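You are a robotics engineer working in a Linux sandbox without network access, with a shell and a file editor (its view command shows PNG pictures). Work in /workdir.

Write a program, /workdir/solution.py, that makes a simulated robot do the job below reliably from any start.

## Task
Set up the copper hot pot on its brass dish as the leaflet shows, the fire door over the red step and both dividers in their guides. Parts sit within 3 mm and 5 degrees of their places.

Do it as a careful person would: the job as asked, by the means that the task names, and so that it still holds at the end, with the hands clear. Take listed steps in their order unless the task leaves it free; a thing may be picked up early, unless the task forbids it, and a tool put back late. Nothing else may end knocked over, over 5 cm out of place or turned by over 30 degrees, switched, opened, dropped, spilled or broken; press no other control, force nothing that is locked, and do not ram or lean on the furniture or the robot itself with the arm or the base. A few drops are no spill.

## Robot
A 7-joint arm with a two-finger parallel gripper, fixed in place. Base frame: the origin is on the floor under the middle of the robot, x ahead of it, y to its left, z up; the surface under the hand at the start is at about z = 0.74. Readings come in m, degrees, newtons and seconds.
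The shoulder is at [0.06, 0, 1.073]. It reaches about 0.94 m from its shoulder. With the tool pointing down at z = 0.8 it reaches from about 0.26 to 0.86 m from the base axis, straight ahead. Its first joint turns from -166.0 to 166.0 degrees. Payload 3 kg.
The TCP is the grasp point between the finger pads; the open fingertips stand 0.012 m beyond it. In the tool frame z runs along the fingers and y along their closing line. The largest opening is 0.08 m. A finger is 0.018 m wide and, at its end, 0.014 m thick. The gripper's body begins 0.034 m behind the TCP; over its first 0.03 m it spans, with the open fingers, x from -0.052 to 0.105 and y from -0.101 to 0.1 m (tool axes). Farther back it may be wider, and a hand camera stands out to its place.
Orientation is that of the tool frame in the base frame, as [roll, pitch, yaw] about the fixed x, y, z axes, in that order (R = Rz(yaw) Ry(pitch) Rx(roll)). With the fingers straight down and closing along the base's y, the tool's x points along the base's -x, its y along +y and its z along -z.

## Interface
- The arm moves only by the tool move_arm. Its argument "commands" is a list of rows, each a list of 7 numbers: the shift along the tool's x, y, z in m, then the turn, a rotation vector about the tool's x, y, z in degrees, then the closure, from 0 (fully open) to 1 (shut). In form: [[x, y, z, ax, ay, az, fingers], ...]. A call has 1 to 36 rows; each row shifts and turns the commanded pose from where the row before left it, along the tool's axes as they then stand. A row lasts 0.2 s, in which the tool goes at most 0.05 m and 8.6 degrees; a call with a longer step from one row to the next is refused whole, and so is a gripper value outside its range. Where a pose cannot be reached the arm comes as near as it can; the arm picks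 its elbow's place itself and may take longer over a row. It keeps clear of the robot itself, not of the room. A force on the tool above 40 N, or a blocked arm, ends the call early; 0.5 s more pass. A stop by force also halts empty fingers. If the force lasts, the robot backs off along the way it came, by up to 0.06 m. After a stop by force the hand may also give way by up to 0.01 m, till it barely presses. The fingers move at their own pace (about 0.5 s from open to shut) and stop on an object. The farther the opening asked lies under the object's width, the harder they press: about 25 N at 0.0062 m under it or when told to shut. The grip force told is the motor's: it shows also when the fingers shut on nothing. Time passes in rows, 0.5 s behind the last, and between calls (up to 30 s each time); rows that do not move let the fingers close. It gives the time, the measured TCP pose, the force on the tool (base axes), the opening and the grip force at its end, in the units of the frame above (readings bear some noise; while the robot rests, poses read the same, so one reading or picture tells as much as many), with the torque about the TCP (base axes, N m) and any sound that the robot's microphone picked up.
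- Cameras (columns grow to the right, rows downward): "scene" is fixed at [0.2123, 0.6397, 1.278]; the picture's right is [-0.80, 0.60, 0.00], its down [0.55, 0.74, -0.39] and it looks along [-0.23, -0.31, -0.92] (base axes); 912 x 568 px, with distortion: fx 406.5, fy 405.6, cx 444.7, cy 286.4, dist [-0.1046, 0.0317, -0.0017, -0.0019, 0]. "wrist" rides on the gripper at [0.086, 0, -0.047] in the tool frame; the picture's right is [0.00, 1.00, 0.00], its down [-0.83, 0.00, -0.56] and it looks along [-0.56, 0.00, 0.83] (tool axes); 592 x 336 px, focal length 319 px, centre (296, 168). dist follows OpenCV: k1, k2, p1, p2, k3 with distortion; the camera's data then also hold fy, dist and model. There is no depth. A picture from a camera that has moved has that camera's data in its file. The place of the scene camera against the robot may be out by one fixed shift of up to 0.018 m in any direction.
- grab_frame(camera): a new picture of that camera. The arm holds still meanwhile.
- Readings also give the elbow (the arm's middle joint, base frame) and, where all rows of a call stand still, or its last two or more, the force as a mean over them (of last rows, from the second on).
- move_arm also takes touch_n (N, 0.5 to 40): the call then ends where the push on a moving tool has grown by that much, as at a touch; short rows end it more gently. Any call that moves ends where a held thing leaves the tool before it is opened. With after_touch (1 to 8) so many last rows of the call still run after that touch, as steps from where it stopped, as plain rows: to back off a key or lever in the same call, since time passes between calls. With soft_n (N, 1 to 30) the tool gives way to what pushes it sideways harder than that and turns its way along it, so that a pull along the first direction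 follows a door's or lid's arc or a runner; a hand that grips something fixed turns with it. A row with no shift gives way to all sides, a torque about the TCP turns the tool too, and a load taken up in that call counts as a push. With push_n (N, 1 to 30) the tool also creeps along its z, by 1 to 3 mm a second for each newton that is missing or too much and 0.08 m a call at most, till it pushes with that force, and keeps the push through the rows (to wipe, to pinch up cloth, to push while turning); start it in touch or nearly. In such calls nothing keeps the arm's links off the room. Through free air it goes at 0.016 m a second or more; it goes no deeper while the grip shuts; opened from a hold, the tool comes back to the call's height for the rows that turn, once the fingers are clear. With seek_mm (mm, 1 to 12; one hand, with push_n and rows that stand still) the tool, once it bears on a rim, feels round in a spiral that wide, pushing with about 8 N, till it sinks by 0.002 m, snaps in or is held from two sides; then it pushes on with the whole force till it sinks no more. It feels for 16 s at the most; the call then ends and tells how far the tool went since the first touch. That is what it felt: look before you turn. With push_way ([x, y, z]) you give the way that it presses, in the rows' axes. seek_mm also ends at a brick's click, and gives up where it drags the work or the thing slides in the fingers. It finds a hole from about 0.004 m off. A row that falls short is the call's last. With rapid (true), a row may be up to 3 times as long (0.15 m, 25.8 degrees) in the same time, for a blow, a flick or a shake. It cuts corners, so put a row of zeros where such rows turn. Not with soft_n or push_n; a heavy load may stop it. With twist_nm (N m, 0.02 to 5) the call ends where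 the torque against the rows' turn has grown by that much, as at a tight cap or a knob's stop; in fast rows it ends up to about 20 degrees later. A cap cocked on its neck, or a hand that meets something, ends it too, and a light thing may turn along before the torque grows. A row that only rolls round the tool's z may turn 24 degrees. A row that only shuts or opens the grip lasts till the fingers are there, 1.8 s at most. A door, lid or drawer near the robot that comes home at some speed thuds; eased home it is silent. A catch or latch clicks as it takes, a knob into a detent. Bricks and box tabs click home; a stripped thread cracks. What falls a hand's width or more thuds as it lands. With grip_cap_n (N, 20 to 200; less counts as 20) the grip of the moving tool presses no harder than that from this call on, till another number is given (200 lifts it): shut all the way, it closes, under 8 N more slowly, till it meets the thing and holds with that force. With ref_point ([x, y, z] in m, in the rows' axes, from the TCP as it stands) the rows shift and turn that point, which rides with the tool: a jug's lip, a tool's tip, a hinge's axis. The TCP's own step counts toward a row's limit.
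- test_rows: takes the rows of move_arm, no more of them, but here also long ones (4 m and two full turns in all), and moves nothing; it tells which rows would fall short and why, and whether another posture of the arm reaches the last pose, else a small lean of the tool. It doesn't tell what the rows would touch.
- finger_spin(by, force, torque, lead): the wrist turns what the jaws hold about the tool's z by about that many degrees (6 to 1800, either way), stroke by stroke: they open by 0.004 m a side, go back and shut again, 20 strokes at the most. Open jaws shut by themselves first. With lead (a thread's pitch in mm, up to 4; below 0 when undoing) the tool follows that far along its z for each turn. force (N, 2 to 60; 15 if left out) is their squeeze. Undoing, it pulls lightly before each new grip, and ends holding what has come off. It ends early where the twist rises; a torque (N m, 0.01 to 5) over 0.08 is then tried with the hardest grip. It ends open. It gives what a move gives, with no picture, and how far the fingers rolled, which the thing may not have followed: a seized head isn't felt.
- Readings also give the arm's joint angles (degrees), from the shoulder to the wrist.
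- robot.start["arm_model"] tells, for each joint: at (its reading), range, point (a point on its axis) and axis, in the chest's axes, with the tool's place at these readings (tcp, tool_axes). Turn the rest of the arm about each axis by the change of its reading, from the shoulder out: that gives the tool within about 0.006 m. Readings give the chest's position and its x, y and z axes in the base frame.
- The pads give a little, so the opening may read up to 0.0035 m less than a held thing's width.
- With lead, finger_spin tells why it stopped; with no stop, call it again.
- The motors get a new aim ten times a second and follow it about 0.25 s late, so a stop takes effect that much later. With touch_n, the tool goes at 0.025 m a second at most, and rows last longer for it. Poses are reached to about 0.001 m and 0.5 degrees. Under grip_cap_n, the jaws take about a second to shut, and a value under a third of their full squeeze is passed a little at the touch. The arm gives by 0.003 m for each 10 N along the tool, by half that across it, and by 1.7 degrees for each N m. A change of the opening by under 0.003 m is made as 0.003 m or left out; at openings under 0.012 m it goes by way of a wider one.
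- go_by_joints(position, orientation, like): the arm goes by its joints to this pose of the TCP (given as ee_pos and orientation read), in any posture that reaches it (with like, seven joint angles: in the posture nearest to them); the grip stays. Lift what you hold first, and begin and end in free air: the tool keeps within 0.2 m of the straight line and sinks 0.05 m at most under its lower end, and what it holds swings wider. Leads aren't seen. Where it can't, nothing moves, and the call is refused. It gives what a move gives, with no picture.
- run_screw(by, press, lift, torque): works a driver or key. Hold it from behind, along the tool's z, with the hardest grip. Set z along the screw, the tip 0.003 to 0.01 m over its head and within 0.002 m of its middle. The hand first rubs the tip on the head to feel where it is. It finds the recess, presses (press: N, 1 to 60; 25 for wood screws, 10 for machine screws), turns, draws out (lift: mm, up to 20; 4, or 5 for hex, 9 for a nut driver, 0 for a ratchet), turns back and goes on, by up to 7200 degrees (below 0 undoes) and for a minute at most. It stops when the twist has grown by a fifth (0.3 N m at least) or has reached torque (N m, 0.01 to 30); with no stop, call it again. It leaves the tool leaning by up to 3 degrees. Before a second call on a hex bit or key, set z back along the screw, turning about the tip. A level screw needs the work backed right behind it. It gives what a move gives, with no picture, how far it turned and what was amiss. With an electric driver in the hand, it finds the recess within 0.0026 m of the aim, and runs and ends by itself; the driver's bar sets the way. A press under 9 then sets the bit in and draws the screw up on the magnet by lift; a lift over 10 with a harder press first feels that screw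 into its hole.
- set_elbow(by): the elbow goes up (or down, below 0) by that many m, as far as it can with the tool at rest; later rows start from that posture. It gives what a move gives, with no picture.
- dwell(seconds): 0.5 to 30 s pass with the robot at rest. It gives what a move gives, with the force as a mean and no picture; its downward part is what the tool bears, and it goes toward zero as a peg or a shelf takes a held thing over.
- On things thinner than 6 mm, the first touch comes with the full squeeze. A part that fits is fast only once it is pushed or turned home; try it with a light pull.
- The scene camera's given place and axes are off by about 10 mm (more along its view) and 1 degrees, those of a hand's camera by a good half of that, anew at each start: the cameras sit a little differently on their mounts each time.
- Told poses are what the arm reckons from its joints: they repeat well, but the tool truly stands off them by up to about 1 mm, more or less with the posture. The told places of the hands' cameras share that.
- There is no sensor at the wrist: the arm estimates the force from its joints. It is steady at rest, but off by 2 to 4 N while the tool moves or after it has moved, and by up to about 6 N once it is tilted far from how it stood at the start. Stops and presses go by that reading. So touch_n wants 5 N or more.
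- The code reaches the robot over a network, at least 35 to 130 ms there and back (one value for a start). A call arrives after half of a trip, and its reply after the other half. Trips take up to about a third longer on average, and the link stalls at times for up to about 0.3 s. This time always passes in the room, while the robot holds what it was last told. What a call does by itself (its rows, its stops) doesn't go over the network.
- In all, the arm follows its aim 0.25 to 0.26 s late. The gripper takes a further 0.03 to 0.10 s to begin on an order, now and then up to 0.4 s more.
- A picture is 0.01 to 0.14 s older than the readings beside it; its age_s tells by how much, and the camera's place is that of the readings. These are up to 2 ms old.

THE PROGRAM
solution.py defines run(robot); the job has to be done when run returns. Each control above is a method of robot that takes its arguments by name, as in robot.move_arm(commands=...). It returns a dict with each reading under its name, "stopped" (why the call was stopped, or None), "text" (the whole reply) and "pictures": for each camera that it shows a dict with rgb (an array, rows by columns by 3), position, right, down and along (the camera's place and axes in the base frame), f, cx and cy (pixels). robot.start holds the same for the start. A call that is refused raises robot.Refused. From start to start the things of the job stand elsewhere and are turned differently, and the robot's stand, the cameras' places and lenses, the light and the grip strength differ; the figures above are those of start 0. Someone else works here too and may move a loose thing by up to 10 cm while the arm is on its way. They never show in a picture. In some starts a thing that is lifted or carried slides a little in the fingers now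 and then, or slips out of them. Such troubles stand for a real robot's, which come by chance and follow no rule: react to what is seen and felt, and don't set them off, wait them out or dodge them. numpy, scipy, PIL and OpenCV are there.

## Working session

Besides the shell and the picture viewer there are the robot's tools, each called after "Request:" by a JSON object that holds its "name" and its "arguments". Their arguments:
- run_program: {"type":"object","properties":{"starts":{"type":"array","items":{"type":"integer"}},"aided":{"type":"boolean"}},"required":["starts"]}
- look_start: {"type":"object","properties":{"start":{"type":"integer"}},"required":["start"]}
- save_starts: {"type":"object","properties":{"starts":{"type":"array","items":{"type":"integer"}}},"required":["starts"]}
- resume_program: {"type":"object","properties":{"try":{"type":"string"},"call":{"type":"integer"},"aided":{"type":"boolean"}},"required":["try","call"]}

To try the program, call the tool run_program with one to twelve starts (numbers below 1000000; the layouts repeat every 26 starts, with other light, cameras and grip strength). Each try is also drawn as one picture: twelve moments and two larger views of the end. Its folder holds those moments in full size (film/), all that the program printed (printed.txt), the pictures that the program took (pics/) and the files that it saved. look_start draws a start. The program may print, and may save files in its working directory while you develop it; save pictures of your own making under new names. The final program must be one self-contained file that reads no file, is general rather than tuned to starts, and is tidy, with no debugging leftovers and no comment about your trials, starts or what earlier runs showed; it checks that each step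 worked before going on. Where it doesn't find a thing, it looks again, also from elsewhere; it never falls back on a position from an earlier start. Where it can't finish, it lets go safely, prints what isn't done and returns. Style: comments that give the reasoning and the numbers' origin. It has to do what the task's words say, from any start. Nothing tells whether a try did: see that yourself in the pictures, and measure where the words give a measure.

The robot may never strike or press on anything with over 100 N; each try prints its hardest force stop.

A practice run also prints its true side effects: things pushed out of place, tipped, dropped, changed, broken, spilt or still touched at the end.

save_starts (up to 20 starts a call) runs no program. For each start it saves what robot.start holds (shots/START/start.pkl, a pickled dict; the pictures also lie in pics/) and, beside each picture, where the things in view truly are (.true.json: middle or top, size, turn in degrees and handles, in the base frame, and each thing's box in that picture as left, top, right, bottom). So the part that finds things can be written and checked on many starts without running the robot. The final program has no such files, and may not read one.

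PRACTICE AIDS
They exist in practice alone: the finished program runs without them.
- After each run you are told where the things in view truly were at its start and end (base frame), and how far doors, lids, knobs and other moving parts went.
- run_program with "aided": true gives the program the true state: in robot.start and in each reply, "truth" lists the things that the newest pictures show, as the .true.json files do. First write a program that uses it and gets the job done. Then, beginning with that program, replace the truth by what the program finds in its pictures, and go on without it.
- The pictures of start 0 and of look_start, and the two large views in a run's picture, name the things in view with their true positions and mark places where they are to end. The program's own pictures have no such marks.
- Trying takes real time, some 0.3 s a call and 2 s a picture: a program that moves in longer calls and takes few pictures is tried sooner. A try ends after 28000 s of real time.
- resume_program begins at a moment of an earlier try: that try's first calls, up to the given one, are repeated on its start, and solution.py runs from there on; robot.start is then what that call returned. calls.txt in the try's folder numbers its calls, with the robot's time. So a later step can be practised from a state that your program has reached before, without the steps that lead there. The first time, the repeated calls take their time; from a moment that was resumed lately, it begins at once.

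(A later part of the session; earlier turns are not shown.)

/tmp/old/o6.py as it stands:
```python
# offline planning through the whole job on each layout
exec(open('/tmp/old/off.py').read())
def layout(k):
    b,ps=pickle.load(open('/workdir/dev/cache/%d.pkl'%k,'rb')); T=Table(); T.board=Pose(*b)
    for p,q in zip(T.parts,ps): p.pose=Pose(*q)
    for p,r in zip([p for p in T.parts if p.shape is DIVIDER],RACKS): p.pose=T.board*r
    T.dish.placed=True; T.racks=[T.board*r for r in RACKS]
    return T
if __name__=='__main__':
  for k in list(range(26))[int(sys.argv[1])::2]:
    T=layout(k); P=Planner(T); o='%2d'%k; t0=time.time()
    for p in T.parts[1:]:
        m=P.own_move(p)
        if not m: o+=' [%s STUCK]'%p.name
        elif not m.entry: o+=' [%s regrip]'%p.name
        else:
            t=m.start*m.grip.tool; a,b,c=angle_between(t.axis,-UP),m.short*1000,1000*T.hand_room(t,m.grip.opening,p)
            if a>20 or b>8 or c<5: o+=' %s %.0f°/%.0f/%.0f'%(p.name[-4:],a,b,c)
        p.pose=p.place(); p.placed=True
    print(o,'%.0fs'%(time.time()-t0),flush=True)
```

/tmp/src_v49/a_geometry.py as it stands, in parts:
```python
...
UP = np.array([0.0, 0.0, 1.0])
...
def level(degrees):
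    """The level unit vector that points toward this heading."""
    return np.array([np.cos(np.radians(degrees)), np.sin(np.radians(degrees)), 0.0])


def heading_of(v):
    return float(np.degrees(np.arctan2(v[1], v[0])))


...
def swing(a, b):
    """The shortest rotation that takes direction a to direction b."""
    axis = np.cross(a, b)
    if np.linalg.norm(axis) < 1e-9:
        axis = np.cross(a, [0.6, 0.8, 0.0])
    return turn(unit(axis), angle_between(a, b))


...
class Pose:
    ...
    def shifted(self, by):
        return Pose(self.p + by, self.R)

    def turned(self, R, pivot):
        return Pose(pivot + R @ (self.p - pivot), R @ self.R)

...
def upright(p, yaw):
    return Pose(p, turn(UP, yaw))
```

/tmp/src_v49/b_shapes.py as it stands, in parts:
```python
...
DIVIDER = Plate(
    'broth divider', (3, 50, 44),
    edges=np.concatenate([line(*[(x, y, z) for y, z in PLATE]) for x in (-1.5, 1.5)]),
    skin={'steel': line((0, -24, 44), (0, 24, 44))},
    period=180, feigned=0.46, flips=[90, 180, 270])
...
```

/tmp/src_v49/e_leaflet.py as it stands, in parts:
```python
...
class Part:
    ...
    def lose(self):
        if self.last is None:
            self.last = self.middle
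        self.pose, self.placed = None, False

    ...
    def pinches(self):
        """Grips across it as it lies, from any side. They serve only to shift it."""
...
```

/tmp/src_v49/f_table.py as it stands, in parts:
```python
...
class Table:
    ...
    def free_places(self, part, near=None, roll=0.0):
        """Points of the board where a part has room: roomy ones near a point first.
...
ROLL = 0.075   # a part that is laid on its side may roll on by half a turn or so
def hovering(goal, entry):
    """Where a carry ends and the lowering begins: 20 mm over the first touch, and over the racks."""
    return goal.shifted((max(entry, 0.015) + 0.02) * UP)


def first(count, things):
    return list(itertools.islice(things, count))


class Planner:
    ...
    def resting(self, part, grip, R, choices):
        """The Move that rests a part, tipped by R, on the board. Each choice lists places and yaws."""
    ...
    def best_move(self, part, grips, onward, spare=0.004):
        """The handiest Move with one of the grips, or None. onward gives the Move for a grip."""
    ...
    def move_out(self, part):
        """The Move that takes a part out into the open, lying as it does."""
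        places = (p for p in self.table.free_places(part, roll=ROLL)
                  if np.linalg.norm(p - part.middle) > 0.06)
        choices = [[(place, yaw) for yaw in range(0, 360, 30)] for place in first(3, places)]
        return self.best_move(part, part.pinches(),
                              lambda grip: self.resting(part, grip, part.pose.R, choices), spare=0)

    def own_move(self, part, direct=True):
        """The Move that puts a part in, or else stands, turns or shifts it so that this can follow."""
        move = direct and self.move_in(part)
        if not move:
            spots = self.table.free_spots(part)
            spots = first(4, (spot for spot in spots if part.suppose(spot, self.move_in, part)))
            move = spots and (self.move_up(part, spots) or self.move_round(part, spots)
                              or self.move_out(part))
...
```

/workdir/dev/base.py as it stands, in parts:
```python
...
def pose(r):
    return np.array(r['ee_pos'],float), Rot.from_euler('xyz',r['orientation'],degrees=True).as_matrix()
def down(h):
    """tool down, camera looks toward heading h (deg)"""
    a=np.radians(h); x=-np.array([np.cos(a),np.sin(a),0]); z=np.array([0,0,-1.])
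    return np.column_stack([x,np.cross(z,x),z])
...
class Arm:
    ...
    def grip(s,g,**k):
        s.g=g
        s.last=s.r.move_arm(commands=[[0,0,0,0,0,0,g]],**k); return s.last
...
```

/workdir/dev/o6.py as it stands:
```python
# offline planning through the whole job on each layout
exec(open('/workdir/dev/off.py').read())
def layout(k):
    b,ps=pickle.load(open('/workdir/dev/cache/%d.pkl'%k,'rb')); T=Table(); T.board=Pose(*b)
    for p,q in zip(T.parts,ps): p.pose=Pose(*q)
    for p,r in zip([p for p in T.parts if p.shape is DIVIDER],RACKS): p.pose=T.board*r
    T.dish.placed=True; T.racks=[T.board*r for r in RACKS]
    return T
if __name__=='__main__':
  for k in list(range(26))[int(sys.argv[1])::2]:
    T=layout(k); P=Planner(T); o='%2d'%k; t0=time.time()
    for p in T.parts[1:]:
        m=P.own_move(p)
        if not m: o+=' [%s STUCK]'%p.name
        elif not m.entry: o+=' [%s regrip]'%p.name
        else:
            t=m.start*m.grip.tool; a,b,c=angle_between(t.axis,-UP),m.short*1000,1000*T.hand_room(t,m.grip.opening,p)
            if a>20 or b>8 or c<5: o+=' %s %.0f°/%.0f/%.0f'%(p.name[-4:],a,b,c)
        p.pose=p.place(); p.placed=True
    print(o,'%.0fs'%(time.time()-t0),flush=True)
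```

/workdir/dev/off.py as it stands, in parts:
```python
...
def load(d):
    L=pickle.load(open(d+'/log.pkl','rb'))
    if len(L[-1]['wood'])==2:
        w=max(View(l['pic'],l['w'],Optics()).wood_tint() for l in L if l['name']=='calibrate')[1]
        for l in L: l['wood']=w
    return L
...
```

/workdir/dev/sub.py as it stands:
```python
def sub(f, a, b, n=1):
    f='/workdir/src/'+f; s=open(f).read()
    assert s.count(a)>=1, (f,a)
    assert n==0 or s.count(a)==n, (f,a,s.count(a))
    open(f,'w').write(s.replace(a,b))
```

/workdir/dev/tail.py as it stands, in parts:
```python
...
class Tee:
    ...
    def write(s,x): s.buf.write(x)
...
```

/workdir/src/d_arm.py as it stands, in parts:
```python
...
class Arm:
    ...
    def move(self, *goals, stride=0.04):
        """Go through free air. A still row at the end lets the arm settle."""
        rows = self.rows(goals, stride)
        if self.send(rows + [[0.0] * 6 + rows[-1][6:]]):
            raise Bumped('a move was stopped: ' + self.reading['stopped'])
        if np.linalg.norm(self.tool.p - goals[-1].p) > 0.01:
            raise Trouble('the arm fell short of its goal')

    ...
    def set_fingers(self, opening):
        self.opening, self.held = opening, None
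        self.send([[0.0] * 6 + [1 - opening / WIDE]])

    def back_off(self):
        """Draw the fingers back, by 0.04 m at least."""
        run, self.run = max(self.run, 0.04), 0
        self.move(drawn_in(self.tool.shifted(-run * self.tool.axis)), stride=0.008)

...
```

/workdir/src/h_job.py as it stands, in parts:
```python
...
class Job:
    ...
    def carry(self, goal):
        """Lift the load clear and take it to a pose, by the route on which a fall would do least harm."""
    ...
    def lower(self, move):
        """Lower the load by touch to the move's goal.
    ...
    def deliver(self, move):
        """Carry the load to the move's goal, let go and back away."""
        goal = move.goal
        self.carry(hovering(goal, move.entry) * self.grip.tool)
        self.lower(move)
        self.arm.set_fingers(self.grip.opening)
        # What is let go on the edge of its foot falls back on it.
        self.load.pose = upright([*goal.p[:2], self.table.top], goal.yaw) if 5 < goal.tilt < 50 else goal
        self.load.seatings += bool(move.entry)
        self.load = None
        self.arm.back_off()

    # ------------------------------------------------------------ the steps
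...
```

```bash
cd /workdir && cat src/c_vision.py
```

```text
# ---------------------------------------------------------------- pictures

# The hand camera in the tool frame, from the robot's data sheet.
CAMERA = Pose([0.086, 0, -0.047], np.column_stack(
    [[0, 1, 0], unit(np.array([-0.827, 0, -0.563])), unit(np.array([-0.563, 0, 0.827]))]))
DIRECTIONS = 8   # into so many the directions of edges are sorted
CHANCE = 0.3     # what an edge scores, out of 1, where the picture tells nothing
TINT = 0.4       # the weight of a point's colour against a point's edge: metal mirrors its neighbours


def step(x, low, high):
    """Runs from 0 at low to 1 at high."""
    return np.clip((x - low) / (high - low), 0, 1)


def slopes(image):
    return [cv2.Sobel(image, cv2.CV_32F, *d, scale=0.125) for d in ((1, 0), (0, 1))]


class Optics:
    """What all pictures of the hand camera share: its slip on the mount, and the light."""

    def __init__(self):
        self.slip = Pose()
        self.wood = None   # the board's redness, yellowness and brightness in this light


class View:
    """One picture of the hand camera."""

    def __init__(self, picture, opening, optics):
        axes = np.column_stack([picture[k] for k in ('right', 'down', 'along')])
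        self.told = Pose(picture['position'], Rotation.from_matrix(axes).as_matrix())
        self.tool = self.told * CAMERA.inverse()
        self.optics, self.opening = optics, opening
        self.f, self.centre = picture['f'], np.array([picture['cx'], picture['cy']]) - 0.5
        self.rgb = np.asarray(picture['rgb'], np.float32)
        self.open = self.beside_fingers()
        self.maps = {}
        self.blockers = []   # the shapes and poses of all that may stand in the way

    @property
    def camera(self):
        return self.told * self.optics.slip

    def lab(self):
        """The picture in Lab, scaled as if the board's green were 120 of 255 in any light,
        but not so far that the grain rises over 1 unit a pixel."""
        lab = cv2.GaussianBlur(cv2.cvtColor(self.rgb / 255, cv2.COLOR_RGB2Lab), (0, 0), 0.6)
        grain = np.sqrt(np.median(sum((g * g).sum(axis=2) for g in slopes(lab))))
        return lab * np.float32(min(120 / np.exp(self.optics.wood[2]), 1 / max(grain, 0.1)))

    def project(self, points):
        q = self.camera.local(points)
        return q[..., :2] / np.maximum(q[..., 2:], 0.01) * self.f + self.centre

    def beside_fingers(self):
        """The pixels that the fingers leave free, less a margin."""
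        free = np.ones(self.rgb.shape[:2], np.uint8)
        gap = self.opening / 2
        finger = np.concatenate([lattice([-0.01, 0.01], [gap - 0.001, gap + 0.016], [0.0135]),
                                 lattice([-0.012, 0.012], [gap - 0.001, gap + 0.027], [-0.02])])
        for side in (-1, 1):
            outline = self.project(self.tool(finger * [1, side, 1])).astype(np.int32)
            cv2.fillConvexPoly(free, cv2.convexHull(outline), 0)
        return cv2.erode(free, np.ones((7, 7)), borderValue=0) > 0

    def cells(self, pixels):
        """Row and column of pixels; those outside the picture land on its closed border."""
        rows, columns = self.open.shape
        return (np.clip(pixels[..., 1] + 0.5, 0, rows - 1).astype(int),
                np.clip(pixels[..., 0] + 0.5, 0, columns - 1).astype(int))

    def tints(self):
        """Redness, yellowness and brightness as logarithms, so that light only shifts them."""
        r, g, b = np.log(cv2.blur(self.rgb, (3, 3)) + 4).transpose(2, 0, 1)
        return r - g, g - b, g

    def wood_tint(self):
        """The commonest tint among those that bamboo has under ordinary light, and how common."""
        red, yellow, bright = self.tints()
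        counts, reds, yellows = np.histogram2d(red.ravel(), yellow.ravel(), (26, 40),
                                               ((0.05, 0.31), (0.19, 0.59)))
        counts = cv2.GaussianBlur(counts, (0, 0), 2)
        i, j = np.unravel_index(counts.argmax(), counts.shape)
        tint = reds[i] + 0.005, yellows[j] + 0.005
        alike = np.argsort(np.hypot(red - tint[0], (yellow - tint[1]) / 2).ravel())[:5000]
        return counts.max(), (*tint, np.median(bright.ravel()[alike]))

    def colour(self, name):
        """How well each pixel shows a colour, from -1 to 1.

        Tints count from the board's, which takes out the light's cast. The bounds lie between
        the tints that the parts' materials have in this camera's pictures.
        """
        if name not in self.maps:
            red, yellow, bright = self.tints()
            red, yellow = red - self.optics.wood[0], yellow - self.optics.wood[1]
            wood = (np.abs(red) < 0.05) & (np.abs(yellow) < 0.1)
            # The arm's shadow darkens close pictures, so the board's brightness is taken anew.
            bright = bright - (np.median(bright[wood]) if wood.mean() > 0.03 else self.optics.wood[2])
            grey = step(red, 0.0, -0.08) * step(yellow, -0.08, -0.2)
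            copper = step(red, 0.08, 0.2) * step(yellow, -0.2, -0.08)
            for key, fit in {
                    'pink': step(red, -0.06, 0.04) * step(red, 0.65, 0.5) * step(yellow, -0.2, -0.35),
                    'red': step(red, 0.3, 0.5) * step(yellow, -0.05, -0.2),
                    'brass': step(red, 0.3, 0.18) * step(yellow - red, 0.08, 0.2) * step(red, -0.2, -0.1),
                    'black': step(bright, -0.3, -0.55) * np.maximum(grey, step(bright, -1.0, -1.4)),
                    'dark': step(bright, -0.1, -0.45),
                    'steel': grey * step(bright, -0.7, -0.3),
                    'copper': copper, 'not copper': 1 - copper}.items():
                self.maps[key] = np.where(self.open, 2 * fit - 1, 0).astype(np.float32)
        return self.maps[name]

    def edge_map(self, slack):
        """For each direction, how surely an edge runs within slack pixels, less the chance."""
        if slack not in self.maps:
            gx, gy = slopes(self.lab)
            xx, xy, yy = (gx * gx).sum(2), (gx * gy).sum(2), (gy * gy).sum(2)
            layers = []
            for a in np.arange(DIRECTIONS) * np.pi / DIRECTIONS:
                c, s = np.float32(np.cos(a)), np.float32(np.sin(a))
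                across = c * c * xx + 2 * c * s * xy + s * s * yy
                # The grain is under 1 Lab unit a pixel, faint true edges are about 3.
                sure = np.maximum(3 * across - 2 * (xx + yy), 0) / (xx + yy + 5)
                sure = cv2.dilate(sure, cv2.getStructuringElement(cv2.MORPH_ELLIPSE, (slack | 1,) * 2))
                sure = cv2.GaussianBlur(sure, (0, 0), 0.3 + slack / 3)
                layers.append(np.where(self.open, sure - CHANCE, 0))
            self.maps[slack] = np.array(layers, np.float32)
        return self.maps[slack]

    def in_sight(self, shape, pose, edge):
        """The rows of an edge that neither the part itself nor a blocker hides."""
        eye = self.camera.p
        edge = edge[~shape.hides(edge[:, 0], pose.local(eye))]
        middle = pose(shape.middle)
        for other, place in self.blockers:
            aside = np.cross(place(other.middle) - eye, unit(middle - eye))
            if len(edge) and np.linalg.norm(aside) < other.span + shape.span:
                edge = edge[~other.hides(place.local(pose(edge[:, 0])), place.local(eye))]
        return edge

    def trace(self, shape, pose, keyed):
        """The part's edges in sight: their points, their pixels and their normals there."""
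        edge = [shape.edges, shape.limbs(pose.local(self.camera.p))]
        if keyed and shape.keys is not None:
            edge.append(shape.keys)
        edge = self.in_sight(shape, pose, np.concatenate(edge))
        pixels = self.project(pose(edge[:, 0]))
        along = unit(self.project(pose(edge[:, 0] + MM * edge[:, 1])) - pixels)
        return edge[:, 0], pixels, along[:, ::-1] * [1, -1]

    def patches(self, shape, pose, keyed):
        """For each colour, the points (base frame) of the part in sight that should show it."""
        for name, edge in [*shape.colours(pose).items(), *(shape.key_skin.items() if keyed else ())]:
            yield name, pose(self.in_sight(shape, pose, edge)[:, 0])

    def scores(self, shape, pose, shifts, slack, keyed=False):
        """How well the picture shows the part at the pose, for each of many shifts."""
        camera = self.camera
        shifts, centre = (shifts @ camera.R).astype(np.float32), self.centre.astype(np.float32)

        def cells(points):
            q = camera.local(points).astype(np.float32)[:, None] + shifts
            return self.cells(q[..., :2] * (self.f / np.maximum(q[..., 2:], 0.01)) + centre)

        points, _, normals = self.trace(shape, pose, keyed)
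        layer = np.round(np.arctan2(normals[:, 1], normals[:, 0]) / np.pi * DIRECTIONS).astype(int)
        size = self.f / max(camera.local(pose(shape.middle))[2], 0.05)
        every = 2 if len(shifts) > 1 else 1
        total = self.edge_map(int(np.clip(round(slack * size), 1, 9)))[
            (layer[::every, None] % DIRECTIONS, *cells(pose(points[::every])))].sum(axis=0)
        for name, patch in self.patches(shape, pose, keyed):
            total += TINT * self.colour(name)[cells(patch[::every])].sum(axis=0)
        return total * every

    def scan(self, shape, R, middles):
        """Rough scores for the part, turned by R, with its middle at each of many far-flung points."""
        seen = self.open[self.cells(self.project(middles))]
        centre = middles[seen if seen.any() else ~seen].mean(axis=0)
        self.blockers = []
        return self.scores(shape, shape.posed(centre, R), middles - centre, 0.006)

    def nearest_edges(self, pixels, normals, reach):
        """How far along its normal each pixel is from an edge, and how clear that edge is."""
        offsets = np.arange(-reach - 1, reach + 1.01, 0.5)
        where = (pixels[:, None] + normals[:, None] * offsets[:, None]).astype(np.float32)
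        run = cv2.remap(self.lab, where[..., 0], where[..., 1], cv2.INTER_CUBIC,
                        borderMode=cv2.BORDER_REPLICATE)
        slope = np.linalg.norm(run[:, 2:] - run[:, :-2], axis=2)
        before, here, after = slope[:, :-2], slope[:, 1:-1], slope[:, 2:]
        clear = np.where((here >= before) & (here > after), here ** 2 / (here ** 2 + 6), 0)
        offsets = offsets[2:-2] + 0.25 * (before - after) / np.minimum(before - 2 * here + after, -1e-6)
        best = (clear * np.exp(-np.minimum((offsets / reach) ** 2, 9))).argmax(axis=1)
        rows = np.arange(len(pixels))
        clear = clear[rows, best] * self.open[self.cells(pixels)]
        return np.where(clear > 0, offsets[rows, best], 0), clear


# ---------------------------------------------------------------- fitting parts to pictures

FREE = (0.02, 0.02, 0.02, 20, 20, 20)   # how far a pose may be off: x, y, z in m, turns in degrees
NEAR = (0.003, 0.003, 0.003, 3, 3, 3)
LEVEL = (0.02, 0.02, 0.02, 1, 1, 1)
FLAT = (0.02, 0.02, 1e-5, 1e-3, 1e-3, 20)


def refine(shape, pose, views, doubt=FREE, keyed=True, reaches=(4, 3, 2, 1.5, 1.5), firsts=None):
    """Slide the part's edges onto those of the pictures, by Gauss-Newton steps.

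    doubt holds the pose near its start, and reaches tell how many pixels away each step looks
    for edges. With firsts, the poses that fit each view by itself, the camera's slip on its
    mount is solved for as well; the data sheet gives 10 mm and 1 degree for that.
    """
    unknowns = 12 if firsts else 6
    spread = np.array([*doubt, 0.01, 0.01, 0.01, 1, 1, 1])[:unknowns]
    spread = spread * np.tile([1, 1, 1, *np.radians([1, 1, 1])], 2)[:unknowns]
    moved = np.zeros(unknowns)
    for i, reach in enumerate(reaches):
        normal, right = np.diag(spread ** -2), -moved / spread ** 2
        pivot = pose(shape.middle)
        for k, view in enumerate(views):
            points, pixels, normals = view.trace(shape, firsts[k] if firsts and i == 0 else pose, keyed)
            if len(points) == 0:
                continue
            offsets, clear = view.nearest_edges(pixels, normals, reach)
            # Edges far off their fellows are another thing's: Cauchy weights. Neighbouring
            # points share their errors, so each counts as good to 1.5 pixels only.
            weights = clear / (1 + (offsets / (reach / 3)) ** 2) / 1.5 ** 2
            camera, world = view.camera, pose(points)
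            offsets = offsets + ((pixels - view.project(world)) * normals).sum(axis=1)
            q = camera.local(world)
            depth = np.maximum(q[:, 2:], 0.01)
            pull = np.hstack([normals, -(normals * q[:, :2] / depth).sum(1, keepdims=True)]) * view.f / depth
            push = pull @ camera.R.T
            rows = np.hstack([push, np.cross(world - pivot, push), -pull, -np.cross(q, pull)])[:, :unknowns]
            normal += rows.T @ (rows * weights[:, None])
            right += rows.T @ (offsets * weights)
        change = np.linalg.solve(normal, right)
        moved += change
        pose = pose.turned(Rotation.from_rotvec(change[3:6]).as_matrix(), pivot).shifted(change[:3])
        if firsts:
            views[0].optics.slip *= Pose(change[6:9], Rotation.from_rotvec(change[9:]).as_matrix())
    return pose


class Match:
    """A pose and how well the pictures bear it out.

    score ranks the poses of one part. edges and colour, from 0 to 1, are the shares of the
    part's edges and skin that are found. count is the number of its edge points that are in
    the pictures, and seen their share. The fewer edges a match has, the better its colours
    must agree for it to be believable.
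    """

    def __init__(self, shape, pose, views, keyed=True):
        self.pose, hits, tints, total = pose, [np.empty(0)], [np.empty(0)], 1
        for view in views:
            _, pixels, normals = view.trace(shape, pose, keyed)
            if len(pixels):
                offsets, clear = view.nearest_edges(pixels, normals, 1.5)
                hits.append((clear * np.exp(-(offsets / 1.0) ** 2))[view.open[view.cells(pixels)]])
                total += len(pixels)
            for name, patch in view.patches(shape, pose, keyed):
                cells = view.cells(view.project(patch))
                tints.append(view.colour(name)[cells][view.open[cells]])
        hits, tints = np.concatenate(hits), np.concatenate(tints)
        self.score = (hits - CHANCE).sum() + TINT * tints.sum()
        self.edges = hits.sum() / max(len(hits), 1)
        self.colour = 0.5 + tints.sum() / max(2 * len(tints), 1)
        self.count, self.seen = len(hits), len(hits) / total
        self.believable = (self.edges > shape.feigned and self.colour > max(0.3, 1.4 - 2 * self.edges)
                           and self.seen > 0.15 and len(tints) >= 8)


def best_yaw(shape, pose, views):
    """Turn the part about its own axis to where its keys show best."""
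    poses = [pose * upright((0, 0, 0), a) for a in np.arange(-shape.period / 2, shape.period / 2, 2.0)]
    return max(poses, key=lambda p: sum(v.scores(shape, p, np.zeros((1, 3)), 2 * MM, True)[0] for v in views))


def best_shift(shape, pose, views, shifts, slack):
    scores = sum(view.scores(shape, pose, shifts, slack) for view in views)
    return scores.max(), pose.shifted(shifts[scores.argmax()])


def search(shape, views, starts, shifts, slack, doubt=FREE, keep=4):
    """Try each start at each shift, refine the first and the best few, and give the best Match."""
    tried = [best_shift(shape, start, views, shifts, slack) for start in starts]
    tried[1:] = sorted(tried[1:], key=lambda t: -t[0])
    # A rim has two edges close together, and refining may catch the wrong one of them.
    # So a second search on a fine grid looks for a better hold nearby.
    fine = lattice(*[np.arange(-4, 5) * 0.8 * MM if d > MM else [0] for d in doubt[:3]])
    poses = []
    for _, pose in tried[:keep]:
        poses.append(refine(shape, pose, views, doubt, keyed=False))
        _, pose = best_shift(shape, pose, views, fine, 0.8 * MM)
        poses.append(refine(shape, pose, views, doubt, keyed=False, reaches=(2, 2, 1.5, 1.5)))
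    return max((Match(shape, pose, views, keyed=False) for pose in poses), key=lambda m: m.score)


def peaks(points, values, apart, count):
    """The indices of the points with the highest values that lie at least so far apart."""
    values, found = values.copy(), []
    while len(found) < count and values.max(initial=-np.inf) > -np.inf:
        found.append(values.argmax())
        values[np.linalg.norm(points - points[found[-1]], axis=1) < apart] = -np.inf
    return found


def spots(shape, views, places):
    """For each place, how much more of the part's colour is there than round about."""
    colour, size = next(iter(shape.skin)), max(shape.radius, shape.height / 2)
    inner, outer = ([r * size * level(a) for r in radii for a in range(0, 360, 30)]
                    for radii in ((0.35, 0.7), (1.9,)))
    total, count = np.zeros(len(places)), np.full(len(places), 0.5)
    for view in views:
        here, around = (view.colour(colour)[view.cells(view.project(places[:, None] + ring))].mean(axis=1)
                        for ring in (inner, outer))
        seen = view.open[view.cells(view.project(places))]
        total += (here - 0.7 * around) * seen
        count += seen
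    return total / count


def cloud(span, pitch, rise=0.0):
    """Shifts on a grid within a level circle, and up and down by rise."""
    across, up = (np.arange(-(s // pitch), s // pitch + 1) * pitch for s in (span, rise))
    shifts = lattice(across, across, up)
    return shifts[np.hypot(shifts[:, 0], shifts[:, 1]) <= span + 1e-9]


def leanings(tilts, apart):
    """The rotations that tilt by these angles toward all sides, about so many degrees apart."""
    sides = {tilt: max(round(360 * np.sin(np.radians(tilt)) / apart), 1) for tilt in tilts}
    return [turn(level(a), tilt) for tilt in tilts for a in np.arange(sides[tilt]) * 360 / sides[tilt]]
```

```bash
cd /workdir && ls runs/049_start1064 runs/049_start1064/film; ls runs/049_start1064/pics | sed -n '150,240p' | tr '\n' ' '; cat dev/p.py; sed -n 235,275p runs/049_start1064/calls.txt
```

```text
runs/049_start1064:
calls.txt
film
film.png
pics
printed.txt
solution.py

runs/049_start1064/film:
00_0s.png
01_30s.png
02_79s.png
03_112s.png
04_149s.png
05_224s.png
06_286s.png
07_395s.png
08_498s.png
09_624s.png
10_925s.png
11_1013s.png
306_wrist.png 309_wrist.json 309_wrist.png 311_wrist.json 311_wrist.png 313_wrist.json 313_wrist.png 315_wrist.json 315_wrist.png 317_wrist.json 317_wrist.png 320_wrist.json 320_wrist.png 322_wrist.json 322_wrist.png 324_wrist.json 324_wrist.png 326_wrist.json 326_wrist.png 328_wrist.json 328_wrist.png 331_wrist.json 331_wrist.png 333_wrist.json 333_wrist.png 336_wrist.json 336_wrist.png 338_wrist.json 338_wrist.png 340_wrist.json 340_wrist.png 343_wrist.json 343_wrist.png 345_wrist.json 345_wrist.png 347_wrist.json 347_wrist.png 349_wrist.json 349_wrist.png 351_wrist.json 351_wrist.png 353_wrist.json 353_wrist.png 356_wrist.json 356_wrist.png 358_wrist.json 358_wrist.png 360_wrist.json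 360_wrist.png 362_wrist.json 362_wrist.png 364_wrist.json 364_wrist.png 366_wrist.json 366_wrist.png 368_wrist.json 368_wrist.png 371_wrist.json 371_wrist.png 373_wrist.json 373_wrist.png 375_wrist.json 375_wrist.png 377_wrist.json 377_wrist.png 379_wrist.json 379_wrist.png 381_wrist.json 381_wrist.png 384_wrist.json 384_wrist.png 386_wrist.json 386_wrist.png 388_wrist.json 388_wrist.png 390_wrist.json 390_wrist.png 392_wrist.json 392_wrist.png # p.py run_dir cols scale ids...
import sys,glob,cv2,numpy as np
F=sorted(glob.glob('/workdir/runs/%s/pics/*_wrist.png'%sys.argv[1]),key=lambda f:int(f.split('/')[-1].split('_')[0]))
cols=int(sys.argv[2]); sc=float(sys.argv[3]); ims=[]
for a in sys.argv[4:]:
    for i in (range(*map(int,a.split('-'))) if '-' in a else [int(a)]):
        im=cv2.resize(cv2.imread(F[i]),None,fx=sc,fy=sc,interpolation=cv2.INTER_AREA if sc<1 else cv2.INTER_CUBIC); cv2.putText(im,'%d c%s'%(i,F[i].split('/')[-1][:3]),(3,12),0,.45,(0,0,255)); ims.append(im)
while len(ims)%cols: ims.append(ims[0]*0)
cv2.imwrite('/tmp/a.png',np.vstack([np.hstack(ims[i:i+cols]) for i in range(0,len(ims),cols)]))
235 540.9 s move_arm
236 540.9 s grab_frame
237 545.3 s move_arm
238 545.4 s grab_frame
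239 549.1 s move_arm
240 549.2 s grab_frame
241 550.4 s move_arm
242 552.9 s move_arm
243 553.9 s move_arm
244 556.3 s move_arm
245 558.9 s move_arm
246 560.9 s move_arm
247 563.5 s move_arm
248 563.5 s grab_frame
249 566.4 s move_arm
250 566.4 s grab_frame
251 591.9 s move_arm
252 592.0 s grab_frame
253 595.4 s move_arm
254 595.4 s grab_frame
255 598.9 s move_arm
256 598.9 s grab_frame
257 619.8 s move_arm
258 619.9 s grab_frame
259 624.1 s move_arm
260 624.1 s grab_frame
261 631.7 s move_arm
262 631.8 s grab_frame
263 634.6 s move_arm
264 634.6 s grab_frame
265 658.6 s move_arm
266 658.7 s grab_frame
267 662.1 s move_arm
268 662.1 s grab_frame
269 665.5 s move_arm
270 665.6 s grab_frame
271 688.0 s move_arm
272 688.0 s grab_frame
273 692.4 s move_arm
274 692.5 s grab_frame
275 699.1 s move_arm
```

View /workdir/runs/049_start1064/film.png

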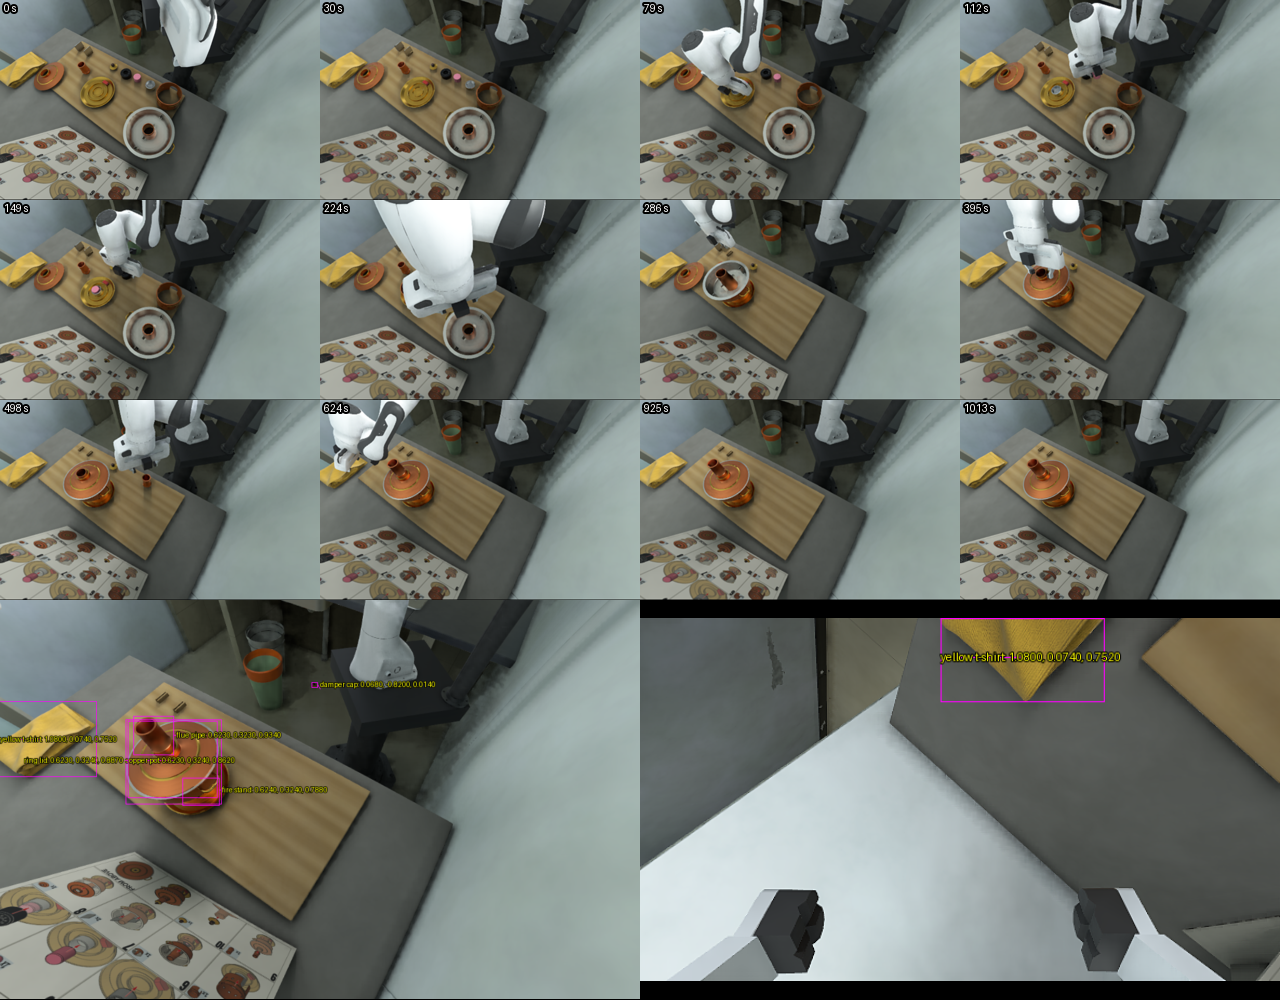

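```bash
cd /workdir && ls runs/049_start1064/pics/*.png | sed 's/.*\///; s/_wrist.png//' | tr '\n' ' '; python3 dev/p.py 049_start1064 4 0.55 56-76; sed -n 185,236p runs/049_start1064/calls.txt | tr '\n' ';'
```

```text
000_scene.png 000 002 005 007 010 012 015 018 020 023 026 028 031 045 048 051 053 056 069 072 074 077 079 092 095 097 100 102 115 117 120 122 124 137 139 142 144 146 159 161 163 166 168 181 184 186 188 190 204 206 208 211 213 246 248 250 252 255 257 259 271 273 275 277 279 288 290 293 295 297 299 302 304 306 309 311 313 315 317 320 322 324 326 328 331 333 336 338 340 343 345 347 349 351 353 356 358 360 362 364 366 368 371 373 375 377 379 381 384 386 388 390 392 185 438.5 s move_arm;186 439.5 s move_arm;187 440.2 s move_arm;188 442.6 s move_arm;189 443.5 s move_arm;190 444.3 s move_arm;191 446.5 s move_arm;192 447.5 s move_arm;193 448.2 s move_arm;194 450.2 s move_arm;195 451.2 s move_arm;196 451.9 s move_arm;197 454.3 s move_arm;198 455.3 s move_arm;199 456.1 s move_arm;200 458.4 s move_arm;201 459.4 s move_arm;202 462.1 s move_arm;203 466.4 s move_arm;204 468.6 s move_arm;205 470.0 s move_arm;206 471.8 s move_arm;207 473.7 s move_arm;208 476.1 s move_arm;209 476.2 s grab_frame;210 480.4 s move_arm;211 480.5 s grab_frame;212 485.5 s move_arm;213 485.6 s grab_frame;214 489.8 s move_arm;215 489.9 s grab_frame;216 498.0 s move_arm;217 498.1 s grab_frame;218 502.3 s move_arm;219 502.3 s grab_frame;220 506.8 s move_arm;221 506.8 s grab_frame;222 508.1 s move_arm;223 510.8 s move_arm;224 512.3 s move_arm;225 514.9 s move_arm;226 519.9 s move_arm;227 521.7 s move_arm;228 524.8 s move_arm;229 525.8 s move_arm;230 527.5 s move_arm;231 530.3 s move_arm;232 530.4 s grab_frame;233 534.6 s move_arm;234 534.7 s grab_frame;235 540.9 s move_arm;236 540.9 s grab_frame;
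```

View /tmp/a.png

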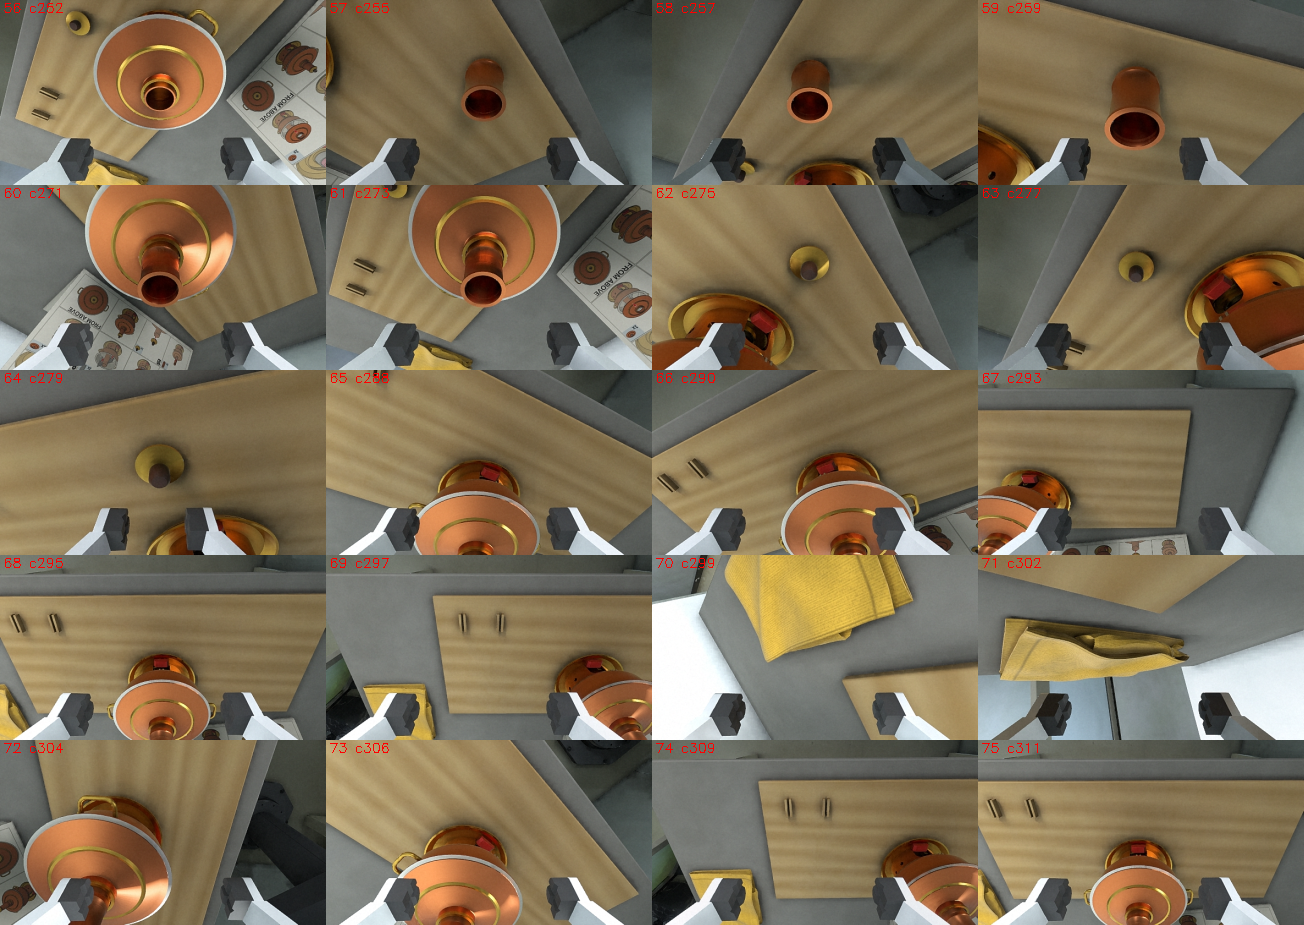

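```bash
cd /workdir && cat dev/sub.py dev/o19.py; cat dev/lint.py | head -30; cat dev/resume2.py; nproc
```

```text
def sub(f, a, b, n=1):
    f='/workdir/src/'+f; s=open(f).read()
    assert s.count(a)>=1, (f,a)
    assert n==0 or s.count(a)==n, (f,a,s.count(a))
    open(f,'w').write(s.replace(a,b))
exec(open('/workdir/dev/o6.py').read().split("if __name__")[0])
for k in ((3,4,5),(11,13,20))[int(sys.argv[1])]:
    T=layout(k); P=Planner(T)
    for p in T.parts[1:6]: p.pose=p.place(); p.placed=True
    d=T.parts[6]; d.pose=None; pl=T.free_places(d,T.board([.15,-.05,.012]))[0]
    for flip in (90,180):
        o='%2d flip %d:'%(k,flip); t0=time.time()
        for yaw in range(0,360 if flip==90 else 180,45):
            pose=DIVIDER.posed(pl,turn(UP,yaw)@turn([1,0,0],flip)); d.pose=pose.shifted(UP*(T.top-pose(DIVIDER.hull)[:,2].min())); s=''
            for i in range(4):
                m=P.own_move(d)
                if not m: s+='X'; break
                d.pose=m.goal
                if m.entry>.03: s+='!'; break
                s+='R' if m.entry else 'f' if abs(m.goal.R[2,0])>.9 else 's'
            o+=' '+s
        print(o,'%.0fs'%(time.time()-t0),flush=True)
import ast,re,glob,collections
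src=''.join(open(f).read() for f in sorted(glob.glob('/workdir/src/[0a-z]_*.py')))
t=ast.parse(src); defs=set(); uses=collections.Counter()
for n in ast.walk(t):
    if isinstance(n,(ast.FunctionDef,ast.ClassDef)): defs.add(n.name)
    elif isinstance(n,ast.Name): (defs.add(n.id) if isinstance(n.ctx,ast.Store) else uses.update([n.id]))
    elif isinstance(n,ast.Attribute): (defs.add(n.attr) if isinstance(n.ctx,ast.Store) else uses.update([n.attr]))
    elif isinstance(n,ast.arg): defs.add(n.arg)
print('unused',[d for d in defs if not uses[d] and not d.startswith('_')])
for f in sorted(glob.glob('/workdir/src/*.py')):
    for i,l in enumerate(open(f)):
        if len(l)>111: print(f[-12:],i+1,l.rstrip())
# resume2.py run n_seated [extra]: like resume.py, for runs of the final build
exec(open('/workdir/dev/replay.py').read())
import subprocess
j,P=bearings(sys.argv[1]); seat(j,int(sys.argv[2])); T=j.table
tl=lambda p: p and [p.p.tolist(),p.R.tolist()]
st=dict(slip=tl(j.optics.slip),wood=np.array(j.optics.wood).tolist(),board=tl(T.board),parts=[(tl(p.pose),p.placed) for p in T.parts])
subprocess.run(['/workdir/dev/build.sh'])
open('/workdir/solution.py','a').write('''
ST=%r
def _restore(job):
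    P=lambda p: p and Pose(np.array(p[0]),np.array(p[1])); T=job.table
    job.optics.slip=P(ST['slip']); job.optics.wood=np.array(ST['wood']); T.board=P(ST['board']); T.racks=[T.board*r for r in RACKS]
    for p,(pose,placed) in zip(T.parts,ST['parts']): p.pose=P(pose); p.placed=placed; p.seatings=int(placed)
    JOB[:]=[job]; LOG.append(dict(truth=[],name='',part='',wood=ST['wood']))
    exec(%r)
    return True
Job.get_bearings=_restore
'''%(st,sys.argv[3] if len(sys.argv)>3 else ''))
2
```

```bash
cd /workdir && cp -r src /tmp/src_v51 && python3 - <<'E'
exec(open('dev/sub.py').read())
sub('f_table.py','''        """The Move that takes a part out into the open, lying as it does."""
        places = (p for p in self.table.free_places(part, roll=ROLL)
                  if np.linalg.norm(p - part.middle) > 0.06)
        choices = [[(place, yaw) for yaw in range(0, 360, 30)] for place in first(3, places)]
        return self.best_move(part, part.pinches(),
                              lambda grip: self.resting(part, grip, part.pose.R, choices), spare=0)
''','''        """The Move that takes a part out into the open, lying as it does."""
        places = (p for p in self.table.free_places(part, roll=ROLL)
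                  if np.linalg.norm(p - part.middle) > 0.06)
        choices = [[(place, yaw) for yaw in range(0, 360, 30)] for place in first(3, places)]
        turns, face = [part.pose.R], part.pose.R[:, 0]
        if part.shape is DIVIDER and abs(face[2]) < 0.5:
            # It stands on an edge, but is easier to take lying flat. So it is let go leaning by 30 degrees.
            turns = [swing(face, level(heading_of(face)) + rise * UP) @ part.pose.R for rise in (0.6, -0.6)]

        def onward(grip):
            return next(filter(None, (self.resting(part, grip, R, choices) for R in turns)), None)

        return self.best_move(part, part.pinches(), onward, spare=0)
''')
sub('h_job.py','''        goal = move.goal
        self.carry(hovering(goal, move.entry) * self.grip.tool)
        self.lower(move)
        self.arm.set_fingers(self.grip.opening)
        # What is let go on the edge of its foot falls back on it.
        self.load.pose = upright([*goal.p[:2], self.table.top], goal.yaw) if 5 < goal.tilt < 50 else goal
        self.load.seatings += bool(move.entry)
        self.load = None
        self.arm.back_off()
''','''        part, goal = move.part, move.goal
        self.carry(hovering(goal, move.entry) * self.grip.tool)
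        self.lower(move)
        self.arm.set_fingers(self.grip.opening)
        self.load = None
        # What is let go on the edge of its foot falls back on it. A leaning divider lies down.
        part.pose = upright([*goal.p[:2], self.table.top], goal.yaw) if 5 < goal.tilt < 50 else goal
        if part.shape is DIVIDER and 0.3 < abs(goal.R[2, 0]) < 0.9:
            part.lose()
        part.seatings += bool(move.entry)
        self.arm.back_off()
''')
s=open('dev/o19.py').read()
s=s.replace("""                s+='R' if m.entry else 'f' if abs(m.goal.R[2,0])>.9 else 's'
""","""                nz=abs(m.goal.R[2,0])
                s+='R' if m.entry else 'f' if nz>.9 else 't' if nz>.3 else 's'
                if s[-1]=='t':
                    n=m.goal.R[:,0]; q=m.goal.turned(swing(n,np.sign(n[2])*UP),m.goal(DIVIDER.middle)); d.pose=q.shifted(UP*(T.top-q(DIVIDER.hull)[:,2].min()))
""").replace("for k in ((3,4,5),(11,13,20))","for k in ((3,5),(11,20))").replace("range(0,360 if flip==90 else 180,45)","range(0,360 if flip==90 else 180,60)")
open('dev/o19.py','w').write(s)
E
python3 dev/lint.py; dev/build.sh final; (timeout 550 python3 dev/o19.py 0 > /tmp/o19_0.txt 2>&1 &) ; timeout 550 python3 dev/o19.py 1 > /tmp/o19_1.txt 2>&1; sleep 5; cat /tmp/o19_*.txt
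```

```text
unused []
2127 solution.py
 3 flip 90: tfR! ! tfR! tR! tfR! tR! 110s
 3 flip 180: tR! tfR! tfR! 70s
11 flip 90: tR! ! tR! tR! tR! tR! 38s
11 flip 180: tR! tR! tR! 21s
20 flip 90: R! ! tR! tR! tR! tfR! 71s
20 flip 180: tfR! tR! tfR! 74s
```

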